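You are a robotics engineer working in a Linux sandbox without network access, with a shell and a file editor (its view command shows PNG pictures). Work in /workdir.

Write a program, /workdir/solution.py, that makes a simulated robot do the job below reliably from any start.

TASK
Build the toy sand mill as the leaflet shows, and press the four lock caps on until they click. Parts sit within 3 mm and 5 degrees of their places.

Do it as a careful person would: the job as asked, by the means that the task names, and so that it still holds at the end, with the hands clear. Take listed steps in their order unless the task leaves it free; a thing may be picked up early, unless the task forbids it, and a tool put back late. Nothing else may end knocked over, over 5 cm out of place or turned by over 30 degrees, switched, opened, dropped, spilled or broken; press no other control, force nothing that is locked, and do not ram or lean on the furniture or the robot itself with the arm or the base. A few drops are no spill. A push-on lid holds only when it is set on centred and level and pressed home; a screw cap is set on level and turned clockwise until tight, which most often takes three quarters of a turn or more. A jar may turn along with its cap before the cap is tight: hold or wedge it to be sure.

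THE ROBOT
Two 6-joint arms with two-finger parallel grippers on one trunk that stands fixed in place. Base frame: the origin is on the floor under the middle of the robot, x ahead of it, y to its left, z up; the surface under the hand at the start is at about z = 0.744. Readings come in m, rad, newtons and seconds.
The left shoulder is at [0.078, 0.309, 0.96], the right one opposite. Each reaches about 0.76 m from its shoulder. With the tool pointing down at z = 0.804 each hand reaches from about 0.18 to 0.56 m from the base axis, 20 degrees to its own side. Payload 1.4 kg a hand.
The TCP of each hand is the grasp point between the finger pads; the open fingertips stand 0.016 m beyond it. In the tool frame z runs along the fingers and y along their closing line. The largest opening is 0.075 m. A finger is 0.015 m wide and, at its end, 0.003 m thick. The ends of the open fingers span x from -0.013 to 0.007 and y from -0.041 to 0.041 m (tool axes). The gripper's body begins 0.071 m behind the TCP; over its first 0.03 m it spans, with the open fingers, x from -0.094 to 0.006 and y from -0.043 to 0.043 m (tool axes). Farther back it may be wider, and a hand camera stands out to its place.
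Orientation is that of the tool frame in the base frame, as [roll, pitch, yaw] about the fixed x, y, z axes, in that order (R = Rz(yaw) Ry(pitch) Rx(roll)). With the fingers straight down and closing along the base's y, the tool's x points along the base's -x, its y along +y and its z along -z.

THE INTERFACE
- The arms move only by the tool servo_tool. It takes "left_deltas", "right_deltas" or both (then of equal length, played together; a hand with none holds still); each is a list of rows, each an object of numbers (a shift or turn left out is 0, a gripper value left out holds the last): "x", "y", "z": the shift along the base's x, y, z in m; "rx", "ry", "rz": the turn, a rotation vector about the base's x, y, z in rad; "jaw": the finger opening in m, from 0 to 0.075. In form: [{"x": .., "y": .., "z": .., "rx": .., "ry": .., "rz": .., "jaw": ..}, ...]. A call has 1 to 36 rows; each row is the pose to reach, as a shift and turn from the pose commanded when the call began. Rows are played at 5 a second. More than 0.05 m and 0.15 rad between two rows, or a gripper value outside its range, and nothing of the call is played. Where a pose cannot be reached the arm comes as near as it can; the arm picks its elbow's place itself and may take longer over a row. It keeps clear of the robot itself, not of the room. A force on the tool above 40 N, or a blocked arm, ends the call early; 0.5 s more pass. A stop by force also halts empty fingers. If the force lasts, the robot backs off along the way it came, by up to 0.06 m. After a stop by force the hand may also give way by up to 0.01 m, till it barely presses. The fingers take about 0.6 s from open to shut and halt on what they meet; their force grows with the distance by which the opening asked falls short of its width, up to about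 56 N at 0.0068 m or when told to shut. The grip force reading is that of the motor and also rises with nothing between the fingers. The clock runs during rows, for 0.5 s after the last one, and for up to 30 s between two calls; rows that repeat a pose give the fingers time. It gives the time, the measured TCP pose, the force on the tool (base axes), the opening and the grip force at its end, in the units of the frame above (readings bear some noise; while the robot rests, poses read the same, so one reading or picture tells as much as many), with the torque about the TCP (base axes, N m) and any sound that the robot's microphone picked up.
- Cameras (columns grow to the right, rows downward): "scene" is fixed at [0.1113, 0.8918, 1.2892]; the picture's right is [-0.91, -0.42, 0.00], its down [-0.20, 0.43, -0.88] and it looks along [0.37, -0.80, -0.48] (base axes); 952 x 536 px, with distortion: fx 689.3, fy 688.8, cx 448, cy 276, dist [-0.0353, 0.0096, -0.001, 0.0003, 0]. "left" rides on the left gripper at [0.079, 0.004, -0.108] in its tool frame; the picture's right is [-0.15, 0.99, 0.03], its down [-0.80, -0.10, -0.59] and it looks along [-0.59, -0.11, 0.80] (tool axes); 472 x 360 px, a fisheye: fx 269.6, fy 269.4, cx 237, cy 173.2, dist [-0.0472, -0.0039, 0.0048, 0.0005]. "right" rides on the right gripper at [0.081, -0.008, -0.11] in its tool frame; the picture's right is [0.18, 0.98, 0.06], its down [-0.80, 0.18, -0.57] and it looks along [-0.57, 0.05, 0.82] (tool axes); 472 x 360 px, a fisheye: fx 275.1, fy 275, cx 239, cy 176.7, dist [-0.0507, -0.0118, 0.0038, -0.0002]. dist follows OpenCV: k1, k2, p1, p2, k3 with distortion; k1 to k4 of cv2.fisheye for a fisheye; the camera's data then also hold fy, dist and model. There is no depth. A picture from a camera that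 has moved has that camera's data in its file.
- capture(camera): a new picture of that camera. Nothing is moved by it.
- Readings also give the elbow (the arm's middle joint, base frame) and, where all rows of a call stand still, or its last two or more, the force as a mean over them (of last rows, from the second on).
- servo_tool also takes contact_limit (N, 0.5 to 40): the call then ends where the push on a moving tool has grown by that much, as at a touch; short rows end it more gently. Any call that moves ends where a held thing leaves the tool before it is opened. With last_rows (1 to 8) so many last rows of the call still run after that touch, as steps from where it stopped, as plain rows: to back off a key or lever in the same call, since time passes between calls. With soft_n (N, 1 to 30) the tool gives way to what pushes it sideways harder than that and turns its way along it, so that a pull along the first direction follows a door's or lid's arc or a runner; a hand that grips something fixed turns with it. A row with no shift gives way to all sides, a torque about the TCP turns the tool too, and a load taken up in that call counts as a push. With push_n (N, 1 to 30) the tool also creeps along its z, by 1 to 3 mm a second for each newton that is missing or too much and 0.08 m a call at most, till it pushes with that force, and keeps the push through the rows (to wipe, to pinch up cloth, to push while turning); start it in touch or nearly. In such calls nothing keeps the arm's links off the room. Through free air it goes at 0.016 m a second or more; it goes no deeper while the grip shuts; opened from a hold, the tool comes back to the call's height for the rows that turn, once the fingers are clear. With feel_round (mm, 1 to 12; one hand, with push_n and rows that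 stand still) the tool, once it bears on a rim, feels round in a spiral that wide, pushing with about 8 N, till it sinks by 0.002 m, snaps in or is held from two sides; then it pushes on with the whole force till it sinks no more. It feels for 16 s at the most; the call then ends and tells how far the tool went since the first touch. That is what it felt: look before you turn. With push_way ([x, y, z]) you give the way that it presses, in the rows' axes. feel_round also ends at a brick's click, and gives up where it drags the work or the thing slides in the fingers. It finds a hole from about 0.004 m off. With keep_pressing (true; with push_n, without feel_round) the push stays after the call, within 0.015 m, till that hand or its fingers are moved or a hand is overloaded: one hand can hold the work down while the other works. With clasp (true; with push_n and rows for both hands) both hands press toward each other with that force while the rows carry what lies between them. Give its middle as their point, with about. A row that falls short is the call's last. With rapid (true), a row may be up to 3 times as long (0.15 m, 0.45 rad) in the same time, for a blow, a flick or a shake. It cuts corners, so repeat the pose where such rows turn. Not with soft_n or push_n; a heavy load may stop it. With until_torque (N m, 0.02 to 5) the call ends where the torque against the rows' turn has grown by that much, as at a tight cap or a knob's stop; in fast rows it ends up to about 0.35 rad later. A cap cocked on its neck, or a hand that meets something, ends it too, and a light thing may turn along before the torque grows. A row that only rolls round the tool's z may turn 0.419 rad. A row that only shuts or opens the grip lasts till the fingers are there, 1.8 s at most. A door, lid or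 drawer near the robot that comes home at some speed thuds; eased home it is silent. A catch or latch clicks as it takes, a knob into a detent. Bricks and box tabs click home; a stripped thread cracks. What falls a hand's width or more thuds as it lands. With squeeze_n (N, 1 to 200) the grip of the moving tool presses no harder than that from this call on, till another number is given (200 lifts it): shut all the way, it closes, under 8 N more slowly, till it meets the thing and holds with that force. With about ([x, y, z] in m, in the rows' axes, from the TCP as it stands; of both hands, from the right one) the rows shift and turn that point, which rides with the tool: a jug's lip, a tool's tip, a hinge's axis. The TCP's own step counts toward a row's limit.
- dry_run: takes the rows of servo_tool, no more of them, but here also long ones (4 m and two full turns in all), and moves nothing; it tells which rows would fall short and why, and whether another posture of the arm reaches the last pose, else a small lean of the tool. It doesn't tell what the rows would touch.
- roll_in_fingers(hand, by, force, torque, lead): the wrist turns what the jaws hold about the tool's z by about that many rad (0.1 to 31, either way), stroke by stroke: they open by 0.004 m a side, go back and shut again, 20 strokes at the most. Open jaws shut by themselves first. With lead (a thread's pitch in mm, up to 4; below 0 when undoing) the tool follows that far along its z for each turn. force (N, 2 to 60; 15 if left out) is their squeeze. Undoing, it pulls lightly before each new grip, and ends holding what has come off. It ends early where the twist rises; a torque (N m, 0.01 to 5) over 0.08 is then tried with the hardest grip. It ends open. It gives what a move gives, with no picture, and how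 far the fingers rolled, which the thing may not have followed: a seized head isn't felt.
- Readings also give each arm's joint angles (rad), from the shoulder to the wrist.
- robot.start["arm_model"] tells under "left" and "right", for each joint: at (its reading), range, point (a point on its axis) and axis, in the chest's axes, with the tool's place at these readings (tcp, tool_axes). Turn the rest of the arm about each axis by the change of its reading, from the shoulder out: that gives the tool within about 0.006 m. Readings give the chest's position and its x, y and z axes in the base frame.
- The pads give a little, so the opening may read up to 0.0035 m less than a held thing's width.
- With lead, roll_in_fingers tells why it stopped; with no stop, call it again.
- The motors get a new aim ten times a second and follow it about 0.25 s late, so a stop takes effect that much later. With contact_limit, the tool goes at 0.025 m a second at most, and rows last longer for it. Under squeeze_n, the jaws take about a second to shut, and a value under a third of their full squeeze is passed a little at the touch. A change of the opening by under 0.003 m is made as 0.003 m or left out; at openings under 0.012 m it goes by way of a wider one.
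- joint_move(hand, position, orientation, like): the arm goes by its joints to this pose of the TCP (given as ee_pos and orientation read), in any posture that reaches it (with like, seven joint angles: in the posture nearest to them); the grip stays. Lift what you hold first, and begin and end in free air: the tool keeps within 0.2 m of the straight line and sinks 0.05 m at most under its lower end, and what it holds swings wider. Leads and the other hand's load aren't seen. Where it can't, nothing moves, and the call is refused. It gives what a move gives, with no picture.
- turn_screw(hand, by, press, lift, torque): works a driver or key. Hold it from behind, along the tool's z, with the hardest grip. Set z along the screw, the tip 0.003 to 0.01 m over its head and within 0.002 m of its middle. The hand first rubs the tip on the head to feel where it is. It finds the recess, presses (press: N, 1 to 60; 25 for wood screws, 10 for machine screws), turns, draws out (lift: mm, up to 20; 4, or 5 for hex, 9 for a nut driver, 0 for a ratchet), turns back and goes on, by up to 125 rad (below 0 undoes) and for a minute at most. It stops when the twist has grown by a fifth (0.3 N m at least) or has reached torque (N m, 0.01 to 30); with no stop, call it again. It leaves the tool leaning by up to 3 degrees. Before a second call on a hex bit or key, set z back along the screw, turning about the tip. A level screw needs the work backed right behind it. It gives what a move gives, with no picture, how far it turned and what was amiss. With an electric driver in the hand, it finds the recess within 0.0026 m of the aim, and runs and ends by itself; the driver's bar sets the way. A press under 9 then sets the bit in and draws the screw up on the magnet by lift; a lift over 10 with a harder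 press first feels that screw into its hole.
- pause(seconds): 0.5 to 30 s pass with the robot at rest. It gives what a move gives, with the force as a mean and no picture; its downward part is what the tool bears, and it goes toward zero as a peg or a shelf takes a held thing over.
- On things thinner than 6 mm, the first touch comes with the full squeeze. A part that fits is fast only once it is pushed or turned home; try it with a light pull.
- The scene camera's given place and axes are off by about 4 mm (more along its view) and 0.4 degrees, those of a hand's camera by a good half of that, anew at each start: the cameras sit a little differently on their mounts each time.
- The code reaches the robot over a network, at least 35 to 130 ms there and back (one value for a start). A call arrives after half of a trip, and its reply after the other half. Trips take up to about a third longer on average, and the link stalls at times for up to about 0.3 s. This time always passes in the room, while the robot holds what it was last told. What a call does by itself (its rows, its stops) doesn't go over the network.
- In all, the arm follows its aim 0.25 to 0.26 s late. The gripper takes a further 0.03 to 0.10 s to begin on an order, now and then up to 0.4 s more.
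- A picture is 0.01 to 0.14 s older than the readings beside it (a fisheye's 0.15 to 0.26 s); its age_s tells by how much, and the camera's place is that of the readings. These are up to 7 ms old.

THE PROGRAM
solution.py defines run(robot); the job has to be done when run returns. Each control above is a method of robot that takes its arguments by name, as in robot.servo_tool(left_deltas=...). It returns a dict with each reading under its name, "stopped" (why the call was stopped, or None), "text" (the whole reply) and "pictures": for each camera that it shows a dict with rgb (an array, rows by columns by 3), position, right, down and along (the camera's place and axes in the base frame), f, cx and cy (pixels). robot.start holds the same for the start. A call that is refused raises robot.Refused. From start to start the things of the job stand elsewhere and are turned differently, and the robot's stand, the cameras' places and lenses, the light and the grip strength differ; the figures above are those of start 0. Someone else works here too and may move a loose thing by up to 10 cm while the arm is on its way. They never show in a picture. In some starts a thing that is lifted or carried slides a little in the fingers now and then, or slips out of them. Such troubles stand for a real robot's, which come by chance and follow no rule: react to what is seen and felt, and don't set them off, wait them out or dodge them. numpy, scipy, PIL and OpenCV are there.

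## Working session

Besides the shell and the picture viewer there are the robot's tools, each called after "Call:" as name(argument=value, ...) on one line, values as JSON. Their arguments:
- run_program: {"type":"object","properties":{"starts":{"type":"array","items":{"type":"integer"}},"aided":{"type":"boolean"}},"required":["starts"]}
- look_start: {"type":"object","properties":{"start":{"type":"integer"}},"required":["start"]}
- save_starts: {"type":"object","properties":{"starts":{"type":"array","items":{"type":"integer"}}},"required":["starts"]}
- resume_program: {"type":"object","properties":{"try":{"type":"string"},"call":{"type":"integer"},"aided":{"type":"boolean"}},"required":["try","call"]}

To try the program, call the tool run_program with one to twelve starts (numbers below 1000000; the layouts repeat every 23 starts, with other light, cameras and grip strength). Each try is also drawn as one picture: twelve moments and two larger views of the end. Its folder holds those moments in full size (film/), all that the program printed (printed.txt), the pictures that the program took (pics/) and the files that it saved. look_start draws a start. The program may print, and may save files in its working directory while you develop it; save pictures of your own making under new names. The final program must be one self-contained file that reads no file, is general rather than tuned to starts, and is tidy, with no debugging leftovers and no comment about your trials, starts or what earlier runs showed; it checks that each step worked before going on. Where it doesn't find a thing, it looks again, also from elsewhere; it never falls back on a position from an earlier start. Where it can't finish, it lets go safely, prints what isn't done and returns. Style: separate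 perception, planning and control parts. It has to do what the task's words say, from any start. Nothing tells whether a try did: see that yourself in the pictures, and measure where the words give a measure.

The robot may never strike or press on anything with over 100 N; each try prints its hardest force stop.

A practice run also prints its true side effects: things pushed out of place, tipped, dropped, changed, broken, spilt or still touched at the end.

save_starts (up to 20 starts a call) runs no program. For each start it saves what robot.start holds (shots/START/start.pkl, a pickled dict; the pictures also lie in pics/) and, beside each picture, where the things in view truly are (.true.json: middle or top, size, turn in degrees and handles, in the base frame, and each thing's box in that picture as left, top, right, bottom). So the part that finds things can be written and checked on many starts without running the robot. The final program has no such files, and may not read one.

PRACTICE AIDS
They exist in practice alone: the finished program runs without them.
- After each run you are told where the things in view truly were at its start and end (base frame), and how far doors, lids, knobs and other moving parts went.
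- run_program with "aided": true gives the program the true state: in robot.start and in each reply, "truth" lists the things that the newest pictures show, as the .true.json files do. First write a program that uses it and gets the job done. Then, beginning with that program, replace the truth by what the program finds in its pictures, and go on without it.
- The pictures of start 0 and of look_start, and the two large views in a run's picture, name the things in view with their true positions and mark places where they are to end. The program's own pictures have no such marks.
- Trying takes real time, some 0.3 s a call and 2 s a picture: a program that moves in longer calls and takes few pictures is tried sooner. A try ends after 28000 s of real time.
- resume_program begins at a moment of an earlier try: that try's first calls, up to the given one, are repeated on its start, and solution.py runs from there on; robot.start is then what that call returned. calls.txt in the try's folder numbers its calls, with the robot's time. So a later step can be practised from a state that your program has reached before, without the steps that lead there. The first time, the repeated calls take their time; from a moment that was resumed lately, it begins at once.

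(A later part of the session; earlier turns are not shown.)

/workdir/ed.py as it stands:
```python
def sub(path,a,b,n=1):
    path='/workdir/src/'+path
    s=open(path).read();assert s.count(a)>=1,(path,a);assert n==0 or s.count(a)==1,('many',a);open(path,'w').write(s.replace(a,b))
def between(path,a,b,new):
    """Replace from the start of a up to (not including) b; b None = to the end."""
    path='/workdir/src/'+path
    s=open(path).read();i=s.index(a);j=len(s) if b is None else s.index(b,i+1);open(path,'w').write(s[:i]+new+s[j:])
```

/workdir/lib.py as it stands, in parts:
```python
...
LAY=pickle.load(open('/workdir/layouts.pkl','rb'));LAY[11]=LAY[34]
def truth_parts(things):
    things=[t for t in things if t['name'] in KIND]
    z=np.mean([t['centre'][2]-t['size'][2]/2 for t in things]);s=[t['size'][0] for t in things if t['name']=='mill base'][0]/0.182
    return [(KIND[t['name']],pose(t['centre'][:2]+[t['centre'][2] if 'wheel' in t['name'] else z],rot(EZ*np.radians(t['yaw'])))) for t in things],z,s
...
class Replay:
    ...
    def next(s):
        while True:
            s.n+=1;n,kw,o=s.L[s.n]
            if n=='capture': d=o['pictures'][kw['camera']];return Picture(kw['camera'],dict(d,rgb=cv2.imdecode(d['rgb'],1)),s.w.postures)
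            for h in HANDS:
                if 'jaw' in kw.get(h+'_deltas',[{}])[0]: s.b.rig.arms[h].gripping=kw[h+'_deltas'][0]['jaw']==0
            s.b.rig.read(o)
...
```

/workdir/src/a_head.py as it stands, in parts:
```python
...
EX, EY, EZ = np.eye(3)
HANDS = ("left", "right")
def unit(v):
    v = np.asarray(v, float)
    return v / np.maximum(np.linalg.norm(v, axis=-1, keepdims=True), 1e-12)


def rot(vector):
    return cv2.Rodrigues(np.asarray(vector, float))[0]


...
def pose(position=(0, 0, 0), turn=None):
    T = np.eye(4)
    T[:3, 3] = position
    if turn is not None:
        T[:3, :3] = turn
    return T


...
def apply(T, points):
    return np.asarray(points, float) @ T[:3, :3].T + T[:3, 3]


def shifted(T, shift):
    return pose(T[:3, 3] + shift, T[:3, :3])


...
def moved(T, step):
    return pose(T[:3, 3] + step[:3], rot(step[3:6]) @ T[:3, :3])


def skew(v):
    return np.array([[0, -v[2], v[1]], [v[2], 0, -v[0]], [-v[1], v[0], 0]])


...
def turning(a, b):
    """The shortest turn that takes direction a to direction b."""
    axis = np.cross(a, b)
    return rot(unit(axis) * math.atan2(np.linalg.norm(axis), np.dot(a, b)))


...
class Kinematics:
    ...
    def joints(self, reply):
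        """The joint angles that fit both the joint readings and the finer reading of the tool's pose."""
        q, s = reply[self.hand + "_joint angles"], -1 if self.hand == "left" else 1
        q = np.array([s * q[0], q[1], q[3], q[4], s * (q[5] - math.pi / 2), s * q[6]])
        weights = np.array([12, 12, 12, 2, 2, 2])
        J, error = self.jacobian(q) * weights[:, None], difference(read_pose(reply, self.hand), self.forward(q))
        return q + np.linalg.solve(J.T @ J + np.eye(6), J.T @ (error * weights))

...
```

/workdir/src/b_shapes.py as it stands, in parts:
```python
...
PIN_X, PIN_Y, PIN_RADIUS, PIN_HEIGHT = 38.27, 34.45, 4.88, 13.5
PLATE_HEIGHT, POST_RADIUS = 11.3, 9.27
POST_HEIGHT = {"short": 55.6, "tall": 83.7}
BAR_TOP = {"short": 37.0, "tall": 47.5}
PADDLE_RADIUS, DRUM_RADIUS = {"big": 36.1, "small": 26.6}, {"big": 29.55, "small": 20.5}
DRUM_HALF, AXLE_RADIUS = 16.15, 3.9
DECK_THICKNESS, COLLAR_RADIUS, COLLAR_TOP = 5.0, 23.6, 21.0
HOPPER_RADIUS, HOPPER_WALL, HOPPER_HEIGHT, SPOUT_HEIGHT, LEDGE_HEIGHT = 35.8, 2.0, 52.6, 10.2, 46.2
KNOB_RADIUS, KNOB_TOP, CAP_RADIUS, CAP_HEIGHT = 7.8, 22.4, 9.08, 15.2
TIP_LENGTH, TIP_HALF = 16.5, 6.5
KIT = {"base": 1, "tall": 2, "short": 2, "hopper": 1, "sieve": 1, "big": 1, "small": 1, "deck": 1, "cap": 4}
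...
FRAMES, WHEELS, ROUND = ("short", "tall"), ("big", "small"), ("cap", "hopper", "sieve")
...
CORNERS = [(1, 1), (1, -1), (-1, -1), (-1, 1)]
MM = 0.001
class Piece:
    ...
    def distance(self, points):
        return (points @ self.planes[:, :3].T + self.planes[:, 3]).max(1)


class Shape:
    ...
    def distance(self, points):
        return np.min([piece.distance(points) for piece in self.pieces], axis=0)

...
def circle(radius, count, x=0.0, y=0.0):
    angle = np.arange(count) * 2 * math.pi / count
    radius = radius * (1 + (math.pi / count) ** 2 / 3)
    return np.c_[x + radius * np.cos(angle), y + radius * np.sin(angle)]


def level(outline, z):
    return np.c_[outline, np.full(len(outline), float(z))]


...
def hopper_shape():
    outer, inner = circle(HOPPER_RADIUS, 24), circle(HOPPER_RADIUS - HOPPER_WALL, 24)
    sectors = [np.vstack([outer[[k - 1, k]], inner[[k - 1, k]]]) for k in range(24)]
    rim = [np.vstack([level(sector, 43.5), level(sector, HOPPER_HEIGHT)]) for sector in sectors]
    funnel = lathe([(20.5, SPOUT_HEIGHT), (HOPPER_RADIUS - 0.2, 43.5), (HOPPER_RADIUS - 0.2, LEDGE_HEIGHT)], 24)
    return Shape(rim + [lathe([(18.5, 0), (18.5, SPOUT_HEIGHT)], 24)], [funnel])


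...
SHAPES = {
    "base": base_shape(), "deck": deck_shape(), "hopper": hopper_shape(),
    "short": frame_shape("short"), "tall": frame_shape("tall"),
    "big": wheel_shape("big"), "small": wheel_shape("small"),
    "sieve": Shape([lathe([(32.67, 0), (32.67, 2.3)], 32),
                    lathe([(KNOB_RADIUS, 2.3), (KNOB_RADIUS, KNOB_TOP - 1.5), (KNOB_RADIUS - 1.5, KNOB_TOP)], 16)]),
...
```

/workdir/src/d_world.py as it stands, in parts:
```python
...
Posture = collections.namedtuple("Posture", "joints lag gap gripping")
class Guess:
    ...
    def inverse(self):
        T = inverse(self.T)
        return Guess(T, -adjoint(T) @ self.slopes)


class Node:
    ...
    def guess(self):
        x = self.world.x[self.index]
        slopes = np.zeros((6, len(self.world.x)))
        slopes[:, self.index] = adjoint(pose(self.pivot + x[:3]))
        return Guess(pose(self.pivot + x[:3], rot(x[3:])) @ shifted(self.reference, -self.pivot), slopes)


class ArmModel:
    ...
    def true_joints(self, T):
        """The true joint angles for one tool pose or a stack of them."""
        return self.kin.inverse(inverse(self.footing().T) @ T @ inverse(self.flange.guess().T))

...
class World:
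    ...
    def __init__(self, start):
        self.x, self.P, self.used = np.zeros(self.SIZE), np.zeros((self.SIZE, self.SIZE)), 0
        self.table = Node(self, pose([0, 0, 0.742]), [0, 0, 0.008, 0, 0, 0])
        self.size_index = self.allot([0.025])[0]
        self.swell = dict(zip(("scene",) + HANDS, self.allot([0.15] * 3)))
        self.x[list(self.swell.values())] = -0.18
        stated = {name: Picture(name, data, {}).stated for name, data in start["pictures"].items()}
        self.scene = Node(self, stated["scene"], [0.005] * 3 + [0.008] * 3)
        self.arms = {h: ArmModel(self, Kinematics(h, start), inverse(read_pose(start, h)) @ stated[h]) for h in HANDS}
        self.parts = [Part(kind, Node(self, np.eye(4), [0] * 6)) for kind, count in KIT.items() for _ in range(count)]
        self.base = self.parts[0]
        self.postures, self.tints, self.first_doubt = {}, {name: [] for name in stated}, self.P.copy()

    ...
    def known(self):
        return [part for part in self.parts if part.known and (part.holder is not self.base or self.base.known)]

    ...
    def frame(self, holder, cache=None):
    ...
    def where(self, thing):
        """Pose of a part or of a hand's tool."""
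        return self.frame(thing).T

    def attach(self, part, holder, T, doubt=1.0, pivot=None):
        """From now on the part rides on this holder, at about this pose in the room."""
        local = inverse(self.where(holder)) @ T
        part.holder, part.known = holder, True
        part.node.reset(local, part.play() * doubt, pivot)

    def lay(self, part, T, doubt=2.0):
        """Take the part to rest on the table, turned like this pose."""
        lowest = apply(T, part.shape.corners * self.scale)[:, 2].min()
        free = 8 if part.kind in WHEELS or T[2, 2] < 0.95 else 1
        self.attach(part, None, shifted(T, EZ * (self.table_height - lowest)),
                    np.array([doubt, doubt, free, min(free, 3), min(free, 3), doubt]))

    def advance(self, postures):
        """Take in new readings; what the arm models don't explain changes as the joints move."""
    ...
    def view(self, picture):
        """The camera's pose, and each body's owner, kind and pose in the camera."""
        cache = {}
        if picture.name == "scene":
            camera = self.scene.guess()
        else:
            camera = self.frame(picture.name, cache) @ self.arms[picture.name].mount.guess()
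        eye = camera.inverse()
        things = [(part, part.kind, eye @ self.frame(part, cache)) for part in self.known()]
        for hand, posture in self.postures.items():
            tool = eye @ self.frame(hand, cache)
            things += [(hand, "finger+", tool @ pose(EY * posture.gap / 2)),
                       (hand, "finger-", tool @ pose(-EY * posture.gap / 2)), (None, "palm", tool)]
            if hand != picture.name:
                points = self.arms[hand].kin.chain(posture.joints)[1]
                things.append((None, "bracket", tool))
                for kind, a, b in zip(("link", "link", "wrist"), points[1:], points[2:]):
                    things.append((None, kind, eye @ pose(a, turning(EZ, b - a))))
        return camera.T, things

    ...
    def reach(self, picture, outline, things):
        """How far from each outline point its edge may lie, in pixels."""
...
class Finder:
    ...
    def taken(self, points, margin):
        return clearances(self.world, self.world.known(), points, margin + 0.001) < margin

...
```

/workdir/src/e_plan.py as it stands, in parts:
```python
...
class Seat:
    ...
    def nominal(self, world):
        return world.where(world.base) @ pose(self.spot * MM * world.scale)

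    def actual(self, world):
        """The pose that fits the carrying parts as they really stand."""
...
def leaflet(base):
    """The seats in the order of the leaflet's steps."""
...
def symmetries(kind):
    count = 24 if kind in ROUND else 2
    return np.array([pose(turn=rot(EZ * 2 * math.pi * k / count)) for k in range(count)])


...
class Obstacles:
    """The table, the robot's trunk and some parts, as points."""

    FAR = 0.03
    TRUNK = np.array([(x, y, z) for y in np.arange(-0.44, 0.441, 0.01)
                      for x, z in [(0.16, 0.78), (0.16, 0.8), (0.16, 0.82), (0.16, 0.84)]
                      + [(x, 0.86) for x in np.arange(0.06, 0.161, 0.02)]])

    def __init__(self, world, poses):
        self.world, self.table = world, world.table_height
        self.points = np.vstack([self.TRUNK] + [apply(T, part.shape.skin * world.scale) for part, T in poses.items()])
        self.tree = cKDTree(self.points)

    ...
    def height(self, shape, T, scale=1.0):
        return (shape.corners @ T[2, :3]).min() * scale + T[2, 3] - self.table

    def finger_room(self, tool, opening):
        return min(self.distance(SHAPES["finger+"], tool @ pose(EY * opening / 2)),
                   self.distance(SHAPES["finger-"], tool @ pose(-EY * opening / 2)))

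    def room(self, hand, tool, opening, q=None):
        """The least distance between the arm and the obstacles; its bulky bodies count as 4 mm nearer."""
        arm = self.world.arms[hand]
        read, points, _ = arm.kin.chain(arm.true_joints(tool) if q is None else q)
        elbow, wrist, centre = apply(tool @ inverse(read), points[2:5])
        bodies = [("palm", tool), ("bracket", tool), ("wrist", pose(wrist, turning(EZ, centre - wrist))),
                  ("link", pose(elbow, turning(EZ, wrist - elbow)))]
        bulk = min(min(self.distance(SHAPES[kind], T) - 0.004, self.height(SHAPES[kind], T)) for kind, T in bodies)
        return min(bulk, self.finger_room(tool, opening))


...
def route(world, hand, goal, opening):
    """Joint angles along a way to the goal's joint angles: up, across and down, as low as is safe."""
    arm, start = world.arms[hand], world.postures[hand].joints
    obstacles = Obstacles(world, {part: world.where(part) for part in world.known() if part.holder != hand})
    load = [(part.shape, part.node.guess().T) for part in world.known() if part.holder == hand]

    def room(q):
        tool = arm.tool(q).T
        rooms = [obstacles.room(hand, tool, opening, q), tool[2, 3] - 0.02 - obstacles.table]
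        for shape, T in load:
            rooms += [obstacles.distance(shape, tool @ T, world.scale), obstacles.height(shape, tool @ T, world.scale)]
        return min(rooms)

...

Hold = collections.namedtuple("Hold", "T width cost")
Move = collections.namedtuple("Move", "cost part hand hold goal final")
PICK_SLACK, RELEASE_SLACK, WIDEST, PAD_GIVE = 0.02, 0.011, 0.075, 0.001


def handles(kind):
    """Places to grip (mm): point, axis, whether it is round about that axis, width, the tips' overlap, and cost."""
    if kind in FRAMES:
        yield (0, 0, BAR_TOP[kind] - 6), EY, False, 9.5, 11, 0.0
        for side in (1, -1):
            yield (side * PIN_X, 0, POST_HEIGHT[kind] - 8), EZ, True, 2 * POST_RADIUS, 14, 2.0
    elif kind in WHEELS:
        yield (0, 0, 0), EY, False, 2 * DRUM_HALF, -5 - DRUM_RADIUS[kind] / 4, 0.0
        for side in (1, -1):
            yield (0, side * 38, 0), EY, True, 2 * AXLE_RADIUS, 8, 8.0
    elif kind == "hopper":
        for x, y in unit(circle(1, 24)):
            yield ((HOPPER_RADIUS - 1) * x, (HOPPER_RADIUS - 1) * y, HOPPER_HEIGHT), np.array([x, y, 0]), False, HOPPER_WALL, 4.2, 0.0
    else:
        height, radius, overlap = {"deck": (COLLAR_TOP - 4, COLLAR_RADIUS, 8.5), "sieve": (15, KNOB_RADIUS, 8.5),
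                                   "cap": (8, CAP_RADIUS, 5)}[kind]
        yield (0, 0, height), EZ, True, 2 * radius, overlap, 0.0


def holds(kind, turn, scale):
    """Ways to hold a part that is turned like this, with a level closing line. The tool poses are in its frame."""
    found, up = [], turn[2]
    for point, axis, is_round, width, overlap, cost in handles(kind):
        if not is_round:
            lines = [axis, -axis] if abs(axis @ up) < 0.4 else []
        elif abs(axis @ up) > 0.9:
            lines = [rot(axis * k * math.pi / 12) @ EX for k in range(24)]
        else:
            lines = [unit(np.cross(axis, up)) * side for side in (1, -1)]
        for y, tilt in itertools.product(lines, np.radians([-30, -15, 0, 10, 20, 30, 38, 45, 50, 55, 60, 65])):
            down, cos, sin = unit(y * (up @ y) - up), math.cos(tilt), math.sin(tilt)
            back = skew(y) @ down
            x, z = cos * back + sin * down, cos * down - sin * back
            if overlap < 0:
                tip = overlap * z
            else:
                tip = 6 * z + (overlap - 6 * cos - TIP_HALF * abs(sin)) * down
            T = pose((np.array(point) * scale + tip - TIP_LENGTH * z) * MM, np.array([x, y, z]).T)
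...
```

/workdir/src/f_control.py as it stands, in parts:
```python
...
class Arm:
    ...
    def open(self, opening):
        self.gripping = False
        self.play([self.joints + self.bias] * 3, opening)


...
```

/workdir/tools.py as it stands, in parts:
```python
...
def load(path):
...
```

View /workdir/v/a.jpg

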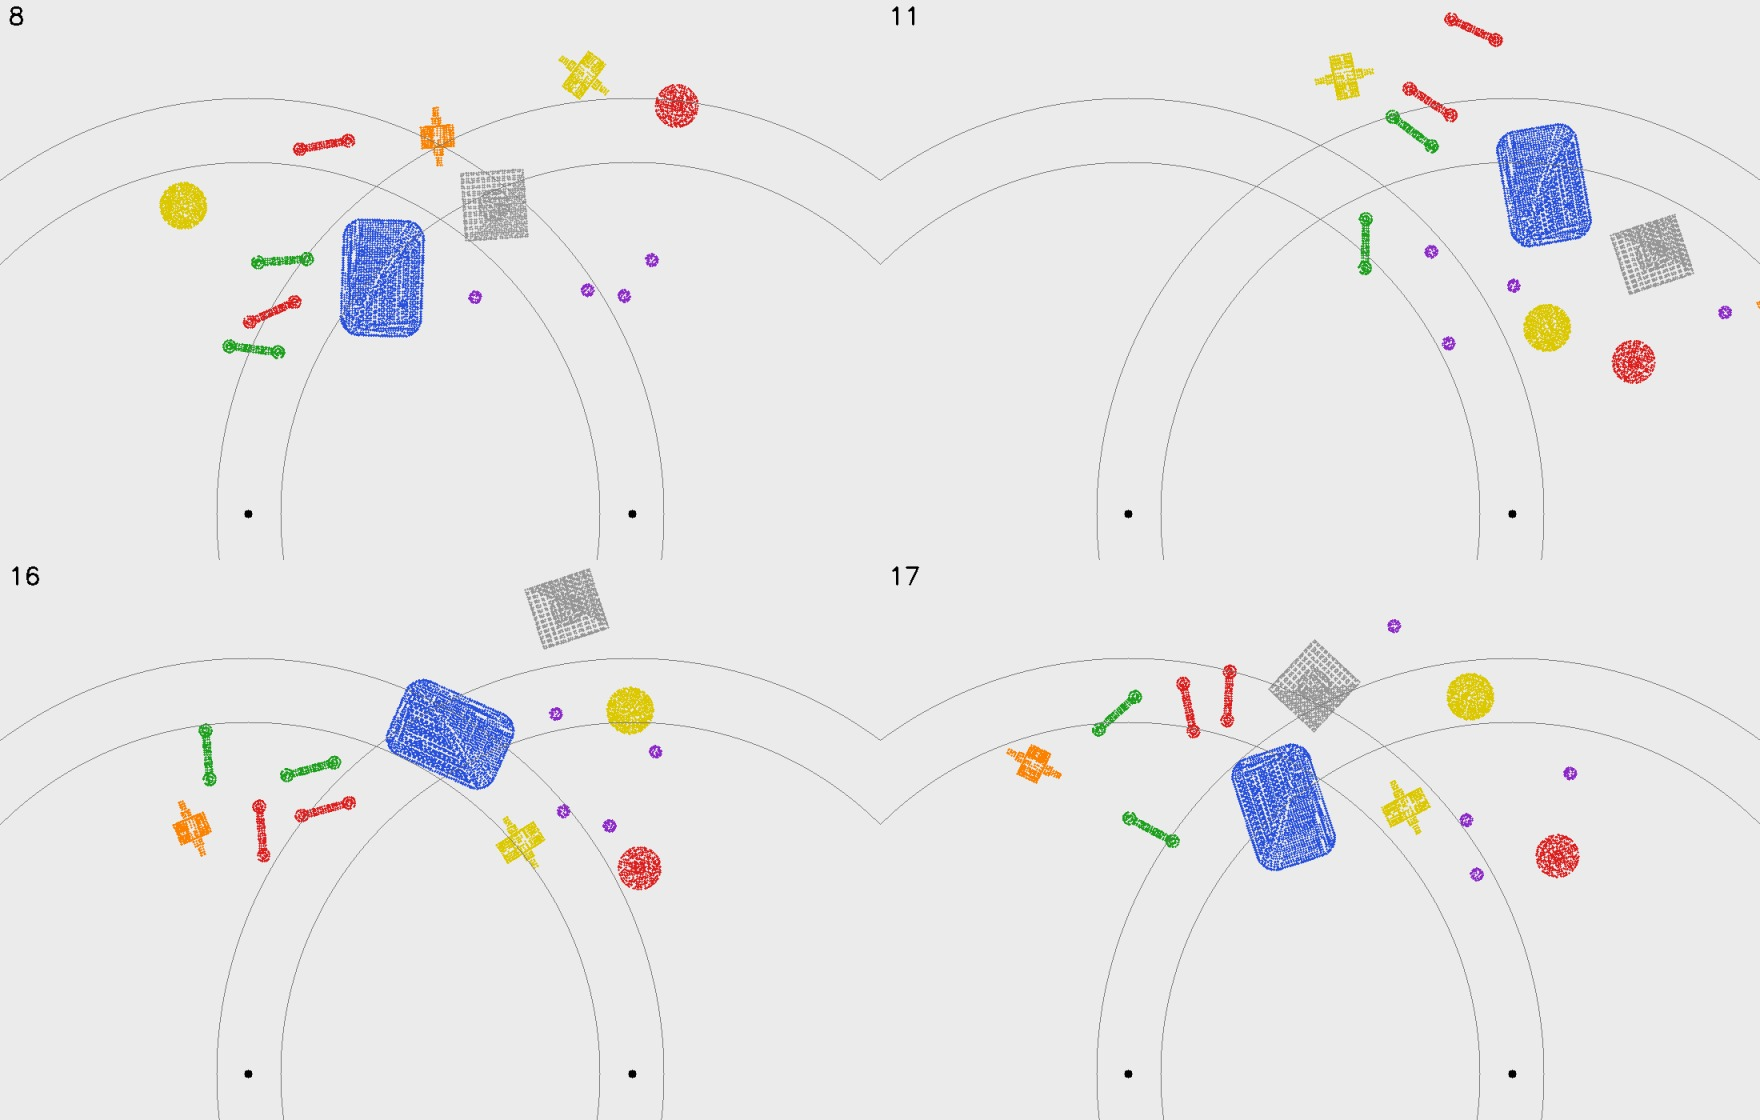

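```bash
cd /workdir && cat > p.py <<'E'
from ed import *
sub('e_plan.py','''    """The table, the robot's trunk and some parts, as points."""''','''    """The table, the robot's trunk and some parts at given poses, as points."""''')
sub('e_plan.py','def __init__(self, world, poses):\n        self.world, self.table','def __init__(self, world, scene):\n        self.world, self.table')
sub('e_plan.py','for part, T in poses.items()])\n        self.tree','for part, T in scene])\n        self.tree')
sub('e_plan.py','Obstacles(world, {part: world.where(part) for part in world.known() if part.holder != hand})','Obstacles(world, [(part, T) for part, T in world.scene() if part.holder != hand])')
sub('e_plan.py','tool[2, 3] - 0.02 - obstacles.table]','tool[2, 3] - (0.02 if load else 0.11) - obstacles.table]')
sub('e_plan.py','''    def room(self, hand, tool, opening, q=None):''','''    def finger_height(self, tool, opening):
        return min(self.height(SHAPES["finger+"], tool @ pose(EY * opening / 2)),
                   self.height(SHAPES["finger-"], tool @ pose(-EY * opening / 2)))

    def room(self, hand, tool, opening, q=None):''')
sub('d_world.py','self.scene = Node','self.scene_camera = Node')
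sub('d_world.py','self.scene.guess()','self.scene_camera.guess()')
sub('d_world.py','''    def attach(self, part''','''    def scene(self):
        return [(part, self.where(part)) for part in self.known()]

    def attach(self, part''')
between('e_plan.py','Hold = collections.namedtuple',None,'''PICK_SLACK, RELEASE_SLACK, WIDEST, PAD_GIVE = 0.02, 0.011, 0.075, 0.001
TILTS = np.radians([-45, -37, -30, -22, -12, 0, 10, 20, 30, 38, 45, 50, 55, 60, 64, 68, 72, 76, 80])
Handle = collections.namedtuple("Handle", "point axis is_round width overlap cost skews", defaults=[(0,)])
Move = collections.namedtuple("Move", "cost part hand hold goal action")


class Hold(collections.namedtuple("Hold", "T width cost way seated")):
    """The tool's pose in a part's frame before and after the fingers shut, and the side that it comes from.
    Without a width, the shut fingers only press on the part."""

    def opening(self, slack):
        return min(self.width + slack, WIDEST) if self.width else 0.0


def handles(kind):
    """Places to grip, in mm. The fingertips go past the point by the overlap."""
    if kind == "base":
        for i, j in CORNERS:
            yield Handle((i * PIN_X, j * PIN_Y, PLATE_HEIGHT + 7), EZ, True, 2 * PIN_RADIUS, 4.5, 0)
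    elif kind in FRAMES:
        yield Handle((0, 0, BAR_TOP[kind] - 6), EY, False, 9.5, 11, 0)
        for side in (1, -1):
            yield Handle((side * PIN_X, 0, POST_HEIGHT[kind] - 12), EZ, True, 2 * POST_RADIUS, 7, 2)
            yield Handle((side * PIN_X, 0, POST_HEIGHT[kind] + 7), EZ, True, 2 * PIN_RADIUS, 5.5, 12)
    elif kind in WHEELS:
        yield Handle((0, 0, 0), EY, False, 2 * DRUM_HALF, -5 - DRUM_RADIUS[kind] / 4, 0)
        for side in (1, -1):
            yield Handle((0, side * 38, 0), EY, True, 2 * AXLE_RADIUS, 8, 8, (0, 0.4, -0.4))
    elif kind == "hopper":
        yield Handle((0, 0, SPOUT_HEIGHT / 2), EZ, True, 2 * SPOUT_RADIUS, 4, 3)
        for way in level(unit(circle(1, 24)), 0):
            yield Handle((HOPPER_RADIUS - 1) * way + HOPPER_HEIGHT * EZ, way, False, HOPPER_WALL, 4.2, 0)
    elif kind == "sieve":
        yield Handle((0, 0, 15), EZ, True, 2 * KNOB_RADIUS, 8.5, 0)
        yield Handle((0, 0, 1), EZ, True, 2 * SIEVE_RADIUS, 8, 3)
    elif kind == "cap":
        yield Handle((0, 0, 8), EZ, True, 2 * CAP_RADIUS, 5.7, 0)
        yield Handle((0, 0, CAP_HEIGHT / 2), EZ, False, CAP_HEIGHT, 6.5, 3)
    else:
        yield Handle((0, 0, COLLAR_TOP - 4), EZ, True, 2 * COLLAR_RADIUS, 8.5, 0)


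def tool_turn(line, up, tilt):
    """Tool axes with this closing line, tilted about it from pointing down; and that downward direction."""
    down = unit(line * (up @ line) - up)
    back, cos, sin = skew(line) @ down, math.cos(tilt), math.sin(tilt)
    return np.array([cos * back + sin * down, line, cos * down - sin * back]).T, down


def holds(kind, up, scale):
    """Ways to hold a part with a level closing line; up is given in the part's frame."""
    found = []
    for point, axis, is_round, width, overlap, cost, skews in handles(kind):
        if not is_round:
            lines = [axis, -axis] if abs(axis @ up) < 0.4 else []
        elif abs(axis @ up) > 0.9:
            lines = [rot(axis * k * math.pi / 12) @ EX for k in range(24)]
        else:
            lines = [unit(np.cross(axis, up)) * side for side in (1, -1)]
        point, way = np.array(point) * scale * MM, EZ if width == HOPPER_WALL else up
        for line, tilt in itertools.product(lines, TILTS):
            R, down = tool_turn(line, way, tilt)
            sink = overlap - 6 * math.cos(tilt) - TIP_HALF * abs(math.sin(tilt))
            tip = overlap * R[:, 2] if overlap < 0 else 6 * R[:, 2] + sink * down
            T = pose((tip - TIP_LENGTH * R[:, 2]) * MM, R)
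            found += [Hold(pose(point, rot(up * angle)) @ T, width * MM * scale, cost + 15 * abs(angle), way,
                           pose(point) @ T) for angle in skews]
    return found


def touches(kind, up, scale):
    """Ways to press the shut fingertips on the top of a low part."""
    if kind in ("deck", "sieve") and up[2] > 0.9:
        points = level(circle(40, 12), DECK_THICKNESS) if kind == "deck" else level(circle(24, 12), 2.3)
    elif kind == "cap":
        points = [CAP_HEIGHT * EZ if up[2] > 0.9 else 6 * EZ + CAP_RADIUS * up]
    elif kind in FRAMES and up[2] < 0.5:
        points = [(x, 0, z) + POST_RADIUS * up for x in (PIN_X, -PIN_X) for z in (8, POST_HEIGHT[kind] - 8)]
    else:
        points = []
    found, side = [], unit(np.cross(up, EX))
    for k, tilt, roll in itertools.product(range(24), TILTS[TILTS > 0.7], (0, math.pi / 2, -math.pi / 2)):
        R = tool_turn(rot(up * k * math.pi / 12) @ side, up, tilt)[0]
        corner = R @ [TIP_HALF if roll == 0 else 2.8, 0, TIP_LENGTH]
        for point in points:
            T = pose((point * scale - corner) * MM, R @ rot(EZ * roll))
            found.append(Hold(T, 0.0, 0.0, up, T))
    return found


class Planner:
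    """Plans moves for one part, held or not, in a scene: a list of parts with their poses."""

    RELAY_COST, DRAG = 2.0, 0.05
    RIGHTING = {"cap": (0, 12, 25), "hopper": (0, 12), "sieve": (40, 60)}

    def __init__(self, world, part, scene):
        self.world, self.part, self.T = world, part, world.where(part)
        self.others = Obstacles(world, [(other, T) for other, T in scene if other is not part])
        self.own = Obstacles(world, [(part, np.eye(4))])
        self.rooms, self.fits = {}, {}
        if part.holder in HANDS:
            T = inverse(part.node.guess().T)
            hold = Hold(T, world.postures[part.holder].gap + PAD_GIVE, 0.0, EZ, T)
            self.hands, self.options, self.fits[T.tobytes()] = [part.holder], [hold], True
        else:
            self.hands, self.options = HANDS, holds(part.kind, self.T[2, :3], world.scale)

    @property
    def upright(self):
        return abs(self.T[2, 1]) < 0.35 if self.part.kind in WHEELS else self.T[2, 2] > 0.85

    def effort(self, hand, tools, weight=1.0):
        """The cost of reaching a stack of tool poses from above; it grows near limits and with odd tilts."""
        arm = self.world.arms[hand]
        q = arm.true_joints(tools)
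        slack = np.minimum(arm.slack(q), arm.slack(arm.true_joints(pose(0.025 * weight * EZ) @ tools)) + 0.02)
        tilt = np.degrees(np.arctan2(-tools[..., 2, 0], -tools[..., 2, 2]))
        cost = (np.maximum(0.35 - slack, 0) / 0.2) ** 2 + weight * ((tilt - 20) / 22) ** 2 + 0.1 * q[..., 5] ** 2
        cost += 0.5 * q[..., 4] ** 2 + 2 * np.maximum(q[..., 2] - 2.3, 0) + 0.4 * np.maximum(1.3 - q[..., 2], 0)
        return np.where(slack > 0.06, cost, np.inf)

    def squeeze(self, hand, hold, place, slack):
        """The cost of how narrow it is around the arm with this hold on the part at this pose."""
        if hold.T.tobytes() not in self.fits:
            self.fits[hold.T.tobytes()] = (self.own.distance(SHAPES["palm"], hold.T) > 0.002 and self.own.finger_room(
                hold.T, hold.opening(0.005 if hold.T is hold.seated else 0.012)) > (0.0005 if hold.width else -0.001))
        tool, opening = place @ hold.T, hold.opening(slack)
        if not self.fits[hold.T.tobytes()] or self.others.finger_height(tool, opening) < 0.001:
            return np.inf
        key = (hand, slack, (tool.round(4) + 0.0).tobytes())
        if key not in self.rooms:
            room = np.inf
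            for lift in (0.004, 0.022, 0.045):
                if room > 0.002:
                    room = min(room, self.others.room(hand, shifted(tool, lift * EZ), opening))
            self.rooms[key] = room
        room = self.rooms[key]
        return (max(0.01 - room, 0) / 0.004) ** 2 if room > 0.002 else np.inf

    def best_holds(self, hands, options, places, count):
        """Each hand's cheapest holds that work at all places, as (cost, hand, hold, which alternative pose).
        A place is (its alternative poses, finger slack, weight)."""
        tools = [poses[:, None] @ np.reshape([hold.T for hold in options], (-1, 4, 4)) for poses, _, _ in places]
        best = []
        for hand in hands:
            found = []
            bound = sum(self.effort(hand, t, weight) + weight * np.array([hold.cost for hold in options])
                        for t, (_, _, weight) in zip(tools, places))
            for variant, index in zip(*np.unravel_index(np.argsort(bound, axis=None), bound.shape)):
                cost = bound[variant, index]
                if cost >= (found[-1][0] if len(found) == count else np.inf):
                    break
                for poses, slack, _ in places:
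                    if cost < np.inf:
                        cost += self.squeeze(hand, options[index], poses[variant % len(poses)], slack)
                if cost < np.inf:
                    found = sorted(found + [(cost, hand, options[index], variant)], key=lambda f: f[0])[:count]
            best += found
        return sorted(best, key=lambda f: f[0])

    def picks(self, count, options=None, places=()):
        """The best holds where the part is that also work at some further places."""
        options = self.options if options is None else options
        if self.part.holder not in HANDS:
            places = [(self.T[None], PICK_SLACK, 0.3), *places]
        return self.best_holds(self.hands, options, places, count) if places else [(0, self.hands[0], options[0], 0)]

    def endings(self, T):
        """The best holds for fitting the part at this pose."""
        options = [hold for hold in holds(self.part.kind, EZ, self.world.scale) if hold.cost < 5]
        return self.best_holds(HANDS, options, [(T[None], RELEASE_SLACK, 1.0)], 4)

    def to_seat(self, T, spots, regrip):
        """The first move of the cheapest way to this pose: straight there, or by a new grip on the way."""
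        goals, options = T @ symmetries(self.part.kind), [hold for hold in self.options if hold.cost < 5]
        moves = [Move(cost + 99 * regrip, self.part, hand, hold, goals[variant], "fit")
                 for cost, hand, hold, variant in self.picks(1, options, [(goals, RELEASE_SLACK, 1.0)])]
        if not moves or moves[0].cost > self.RELAY_COST + 0.5:
            moves.append(self.relay(self.picks(4), self.endings(T), spots))
        return cheapest(moves)

    def right(self, spots):
        """A move that stands a fallen part up, tips it a step toward that, or lays it where that can be done."""
        kind, up = self.part.kind, self.T[2, :3]
        natural = unit(up * [1, 0, 1]) if kind in WHEELS else EZ
        axis = unit(np.cross(up + 0.01 * EY, natural))
        leans = (95,) if kind == "hopper" and up[2] < -0.5 else self.RIGHTING.get(kind, (0,))
        moves, usable = [], []
        for index, lean in enumerate(leans):
            rest = self.resting(turning(natural, EZ) @ rot(axis * math.radians(lean)))
            usable = [hold for hold in self.options if self.clears_table(rest @ hold.seated, hold)]
            move = self.relay(self.picks(8, usable), None, spots, rest[:3, :3]) if usable else None
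            moves.append(move and move._replace(cost=move.cost + 0.5 * index))
        endings = [(hold.cost, hand, hold, 0) for hold in usable for hand in HANDS
                   if self.clears_table(self.T @ hold.T, hold)]
        return cheapest(moves) or self.relay(self.picks(4), endings, spots, self.T[:3, :3])

    def drag(self):
        """A move that draws a part which is too far for a grip toward the arm."""
        options, moves = touches(self.part.kind, self.T[2, :3], self.world.scale), []
        for hand in HANDS:
            goal = shifted(self.T, self.DRAG * unit((self.world.arms[hand].kin.origin - self.T[:3, 3]) * [1, 1, 0]))
            moves.append(self.slide(goal, options, [hand]))
        return cheapest(moves)

    def slide(self, goal, options, hands):
        if self.others.distance(self.part.shape, goal, self.world.scale) < 0.008:
            return None
        places = [(self.T[None], PICK_SLACK, 0.3), (goal[None], RELEASE_SLACK, 0.3)]
        return cheapest(Move(cost, self.part, hand, hold, goal, "slide")
                        for cost, hand, hold, _ in self.best_holds(hands, options, places, 1))

    def clears_table(self, tool, hold):
        heights = [self.others.height(SHAPES[kind], tool) for kind in ("palm", "bracket")]
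        return abs(tool[2, 1]) < 0.35 and min(heights + [self.others.finger_height(tool, hold.width)]) > 0.001

    def relay(self, starts, endings, spots, turn=None):
        """The cheapest move, if any, that takes the part by one of the starts and sets it down, upright or turned
        like this, where one of the endings (None: any hold) can be taken."""
        stands, crowding = self.stands(spots, np.eye(3) if turn is None else turn)
        if not starts or not len(stands) or endings == []:
            return None
        turns = symmetries(self.part.kind)[::3 if self.part.kind in ROUND else 1] if turn is None else [np.eye(4)]
        legs = [(RELEASE_SLACK, [(cost, hand, hold._replace(T=hold.seated)) for cost, hand, hold, _ in starts]),
                (PICK_SLACK, [(cost, hand, hold._replace(T=T @ hold.T)) for cost, hand, hold, _ in endings or []
                              for T in turns])][:2 if endings else 1]
        costs = [np.array([cost + self.effort(hand, stands @ hold.T, 0.3) for cost, hand, hold in choices])
                 for _, choices in legs]
        bound, best = self.RELAY_COST + crowding + sum(leg.min(0) for leg in costs), None
        for index in np.argsort(bound)[:150]:
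            cost, chosen = bound[index], [leg[:, index].argmin() for leg in costs]
            if cost >= (best.cost if best else np.inf):
                break
            for (slack, choices), choice in zip(legs, chosen):
                cost += self.squeeze(*choices[choice][1:], stands[index], slack)
            best = cheapest([best, Move(cost, self.part, *starts[chosen[0]][1:3], stands[index], "relay")])
        return best

    def resting(self, turn):
        """The pose in which the part, turned like this, touches the table with its middle over the origin."""
        shape, scale = self.part.shape, self.world.scale
        x, y, _ = turn @ shape.centre * scale
        return pose([-x, -y, self.world.table_height - (shape.corners @ turn[2]).min() * scale], turn)

    def stands(self, spots, turn):
        """Poses in which the part could be set on the table, and the cost of their nearness to other things."""
        rest = self.resting(turn)
        radius = np.hypot(*apply(rest, self.part.shape.corners * self.world.scale).T[:2]).max()
        spots = spots[spots[:, 2] > radius + 0.015, :2]
        gaps = cKDTree(self.others.points[:, :2]).query(spots)[0] - radius
        spots, gaps = spots[gaps > 0.012], gaps[gaps > 0.012]
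        to_mill = np.linalg.norm(spots - self.world.where(self.world.base)[:2, 3], axis=1)
        crowding = np.maximum(0.045 - gaps, 0) * 20 + np.maximum(0.16 + radius - to_mill, 0) * 10 + to_mill
        yaws = np.array([pose(turn=rot(EZ * yaw)) @ rest for yaw in np.radians(np.arange(0, 360, 20))])
        stands = np.tile(yaws, (len(spots), 1, 1, 1))
        stands[..., :2, 3] += spots[:, None]
        return stands.reshape(-1, 4, 4), np.repeat(crowding, len(yaws))


def cheapest(moves):
    return min((move for move in moves if move and move.cost < np.inf), key=lambda move: move.cost, default=None)


class Foreman:
    """Chooses the next move: what has to be done ahead for later steps first, then the leaflet's next step."""

    BASE_SHIFT, BASE_TURN = 0.035, math.radians(22)

    def __init__(self, world, seats):
        self.world, self.seats, self.spots = world, seats, np.zeros((0, 3))
        self.helped, self.base_origin = collections.Counter(), None

    def next_move(self, seat, regrip):
        world, scene = self.world, self.world.scene()
        held = [part for part, _ in scene if part.holder in HANDS]
        if not held:
            move = self.base_move() or self.early_move()
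            if move is not None:
                self.helped[move.part] += 1
                return move
        planners = [Planner(world, part, scene) for part in held or self.loose() if part.kind == seat.kind]
        planners = [planner for planner in planners if planner.part.holder is world.base] or planners
        return cheapest(planner.to_seat(seat.actual(world), self.spots, regrip) if held or planner.upright
                        else planner.right(self.spots) for planner in planners)

    def loose(self):
        return [part for part in self.world.known() if not part.built]

    def future(self, base):
        """The steps to come with the base at this pose: each one's part, goal and the mill as it stands by then."""
        world, loose = self.world, self.loose()
        carry = base @ inverse(world.where(world.base))
        mill = [(part, carry @ T) for part, T in world.scene() if part.built]
        for seat in self.seats:
            part = next((part for part in loose if part.kind == seat.kind), None)
            if seat.part is None and part is not None:
                loose.remove(part)
                yield part, carry @ seat.nominal(world), mill
                mill = mill + [(part, carry @ seat.nominal(world))]

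    def base_move(self):
        """Slide the bare base a little if some seat is hard or impossible to reach."""
        world, base = self.world, self.world.base
        if any(part.holder is base for part in world.known()) or self.helped[base] >= 3:
            return None

        def hardest(T):
            return max(min([ending[0] for ending in Planner(world, part, mill).endings(goal)], default=99)
                       for part, goal, mill in self.future(T))

        origin = self.base_origin = world.where(base) if self.base_origin is None else self.base_origin
        now, planner, moves = hardest(world.where(base)), Planner(world, base, world.scene()), []
        for hand, share, turn in itertools.product(HANDS, (1, 0), (-1, 0, 1)) if now > 5 else ():
            way = unit((world.arms[hand].kin.origin - origin[:3, 3]) * [1, 1, 0])
            goal = moved(origin, np.r_[way * share * self.BASE_SHIFT, EZ * turn * self.BASE_TURN])
            move = planner.slide(goal, planner.options, HANDS)
            moves.append(move and move._replace(cost=hardest(goal) + 0.1 * move.cost))
        return cheapest(move for move in moves if move and move.cost < now - 1)

    def early_move(self):
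        """Fetch a part that couldn't be taken when its turn comes."""
        steps = list(self.future(self.world.where(self.world.base)))
        for index, (part, _, mill) in enumerate(steps):
            waiting = [(other, self.world.where(other)) for other, _, _ in steps[index:] if other.kind != part.kind]
            if not Planner(self.world, part, mill + waiting).picks(1):
                move = self.fetch(part, steps, self.spots, 2)
                if move is not None and self.helped[move.part] < 8:
                    return move
        return None

    def fetch(self, part, steps, spots, depth):
        """Bring a part to a handy place, or else take away something that is in the way of that."""
        world, scene = self.world, self.world.scene()
        goal, mill = next((goal, mill) for other, goal, mill in steps if other is part)
        planner, alone = Planner(world, part, scene), Planner(world, part, steps[0][2])
        if planner.picks(1):
            if not planner.upright:
                return planner.right(spots)
            return Planner(world, part, scene + mill).relay(planner.picks(4), Planner(world, part, mill).endings(goal), spots)
        wish = cheapest(Move(cost, part, hand, hold, alone.T, "relay") for cost, hand, hold, _ in alone.picks(1))
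        if wish is None and planner.drag():
            return planner.drag()
        wish = wish or alone.drag()
        if wish is None or not depth:
            return None
        lane = np.linspace(alone.T[:2, 3], world.arms[wish.hand].kin.origin[:2], 30)[:12]
        spots = spots[cKDTree(lane).query(spots[:, :2])[0] > 0.12]
        for other, _, _ in steps:
            obstacle = Obstacles(world, [(other, world.where(other))])
            room = min(min(obstacle.room(wish.hand, shifted(T @ wish.hold.T, 0.004 * EZ), wish.hold.opening(PICK_SLACK)),
                           obstacle.distance(part.shape, T, world.scale) - 0.006) for T in (alone.T, wish.goal))
            move = self.fetch(other, steps, spots, depth - 1) if other is not part and room <= 0.002 else None
            if move is not None:
                return move
        return None
''')
sub('b_shapes.py','''HOPPER_RADIUS, HOPPER_WALL, HOPPER_HEIGHT, SPOUT_HEIGHT, LEDGE_HEIGHT = 35.8, 2.0, 52.6, 10.2, 46.2
KNOB_RADIUS, KNOB_TOP, CAP_RADIUS, CAP_HEIGHT = 7.8, 22.4, 9.08, 15.2
''','''HOPPER_RADIUS, HOPPER_WALL, HOPPER_HEIGHT, LEDGE_HEIGHT = 35.8, 2.0, 52.6, 46.2
SPOUT_RADIUS, SPOUT_HEIGHT = 18.5, 10.2
SIEVE_RADIUS, KNOB_RADIUS, KNOB_TOP, CAP_RADIUS, CAP_HEIGHT = 32.67, 7.8, 22.4, 9.08, 15.2
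''')
sub('b_shapes.py','[(18.5, 0), (18.5, SPOUT_HEIGHT)]','[(SPOUT_RADIUS, 0), (SPOUT_RADIUS, SPOUT_HEIGHT)]')
sub('b_shapes.py','[(32.67, 0), (32.67, 2.3)]','[(SIEVE_RADIUS, 0), (SIEVE_RADIUS, 2.3)]')
sub('e_plan.py','''            found += [Hold(pose(point, rot(up * angle)) @ T, width * MM * scale, cost + 15 * abs(angle), way,
                           pose(point) @ T) for angle in skews]
''','''            hold = Hold(pose(point) @ T, width * MM * scale, cost, way, pose(point) @ T)
            found += [hold._replace(T=pose(point, rot(up * angle)) @ T, cost=cost + 15 * abs(angle)) for angle in skews]
''')
sub('e_plan.py','''            self.fits[hold.T.tobytes()] = (self.own.distance(SHAPES["palm"], hold.T) > 0.002 and self.own.finger_room(
                hold.T, hold.opening(0.005 if hold.T is hold.seated else 0.012)) > (0.0005 if hold.width else -0.001))
''','''            fingers = self.own.finger_room(hold.seated, hold.opening(0.005)) + 0.0015 * (hold.width == 0)
            self.fits[hold.seated.tobytes()] = fingers > 0.0005 and self.own.distance(SHAPES["palm"], hold.seated) > 0.002
''')
sub('e_plan.py','hold.T.tobytes()','hold.seated.tobytes()',0)
E
python3 p.py; cat > t15.py <<'E'
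from lib import *
def mkworld(l,dx=0,dy=0):
    st=pickle.load(open(f'shots/0/start.pkl','rb'));w=World(st)
    w.advance({h:Posture(w.arms[h].kin.joints(st),np.zeros(6),0.075,False) for h in HANDS})
    parts,z,s=truth_parts(LAY[l]);w.x[w.size_index]=s-1;w.x[w.table.index[2]]=z-0.742
    for k,T in parts: w.lay([p for p in w.parts if p.kind==k and not p.known][0],shifted(T,[dx,dy,0]))
    P=np.array([w.where(p)[:2,3] for p in w.parts]);lo,hi=P.min(0)-0.05,P.max(0)+0.03
    g=np.array(list(itertools.product(np.arange(lo[0],hi[0],0.03),np.arange(lo[1],hi[1],0.03))))
    return w,np.c_[g,np.minimum(g-lo,hi-g).min(1)]
def desc(m,T):
    tl=lambda t:round(np.degrees(np.arctan2(-t[2,0],-t[2,2])));a,b=tl(T@m.hold.T),tl(m.goal@m.hold.seated)
    return '%s:%s%d%s%s%s(%.0f)'%(m.part.kind[:2],m.hand[0].upper(),a,'/%d'%b if abs(a-b)>5 else '','p%d'%m.hold.cost if m.hold.cost else '',{'fit':'','relay':'>','slide':'~'}[m.action],m.cost)
def simulate(w,spots,upto=None):
    seats=leaflet(w.base);F=Foreman(w,seats);F.spots=spots;out=[]
    for seat in seats:
        for k in range(14):
            m=F.next_move(seat,False)
            if m is None: out.append(seat.kind+':NONE');break
            out.append(desc(m,w.where(m.part)))
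            if m.action=='fit': break
            g=m.goal
            if m.action=='relay' and g[2,2]>0.45 and m.part.kind in ROUND: g=pose(g[:3,3])
            w.lay(m.part,g)
        p=m.part if m and m.action=='fit' else [p for p in F.loose() if p.kind==seat.kind][0]
        w.attach(p,w.base,seat.nominal(w));p.built=True;seat.part=p
    return out
if __name__=='__main__':
  for l in map(int,sys.argv[2:]) if sys.argv[2:] else range(23):
    w,spots=mkworld(l,float(sys.argv[1]));t=time.time();out=simulate(w,spots)
    print(l,'%.0fs'%(time.time()-t),' '.join(out),flush=True)
E
(timeout 500 python3 t15.py 0.012 0 8 11 > /tmp/a.txt 2>&1 &  timeout 500 python3 t15.py 0.012 16 17 5 > /tmp/b.txt 2>&1; wait); cat /tmp/a.txt /tmp/b.txt
```

```text
0 14s sh:L20(0) sh:L20p2(3) bi:R38(3) ta:L20(1) ta:L20(1) sm:L10(1) de:R38(1) ca:L20(2) ca:L30(2) ca:R38(2) ca:L38(2) ho:L20(0) si:R38(1)
8 12s sh:L10(1) sh:L30p2>(3) sh:L20(0) bi:R55p14>(10) bi:R20(2) ta:L20(0) ta:L20(0) sm:R45p8>(7) sm:L20(1) de:R30(0) ca:L30(1) ca:R30(2) ca:R20(1) ca:R30(2) ho:L20(0) si:R45(2)
11 12s ta:R30p2>(4) sh:R38p2(4) sh:R72p12>(13) sh:R30(1) bi:R64>(7) bi:R20(1) ta:R20(0) ta:R20(0) sm:R30p8>(6) sm:R20(1) de:R30(0) ca:R30(1) ca:R38(2) ca:R20(1) ca:R20(2) ho:R30(1) si:R30(1)
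16 38s ba:R20~(3) de:R0~(1) sh:L20>(3) sh:R30(1) sh:L20>(3) sh:R30(0) bi:R30(2) ta:L45p2(5) ta:L30p2(3) sm:L20>(6) sm:R30(3) de:R50>(6) de:R38(1) ca:R30(2) ca:R30(2) ca:R38(2) ca:R45(4) ho:R38(1) si:R38(2)
17 15s ca:R0~(1) sh:L30(1) sh:L38(1) bi:R20(2) ta:L20(0) ta:L30p2>(3) ta:L20(0) sm:L20(2) de:R50(3) ca:R20(2) ca:R30(2) ca:L38(2) ca:R50(4) ho:R38(1) si:R38(2)
5 11s sh:L20(0) sh:L38p2(4) bi:R20>(5) bi:L20(1) ta:L20p2(3) ta:L30p2(3) sm:R30>(8) sm:L30(5) de:L30(1) ca:L20(1) ca:L30(2) ca:R50(4) ca:R38(2) ho:L30(1) si:L38(1)
```

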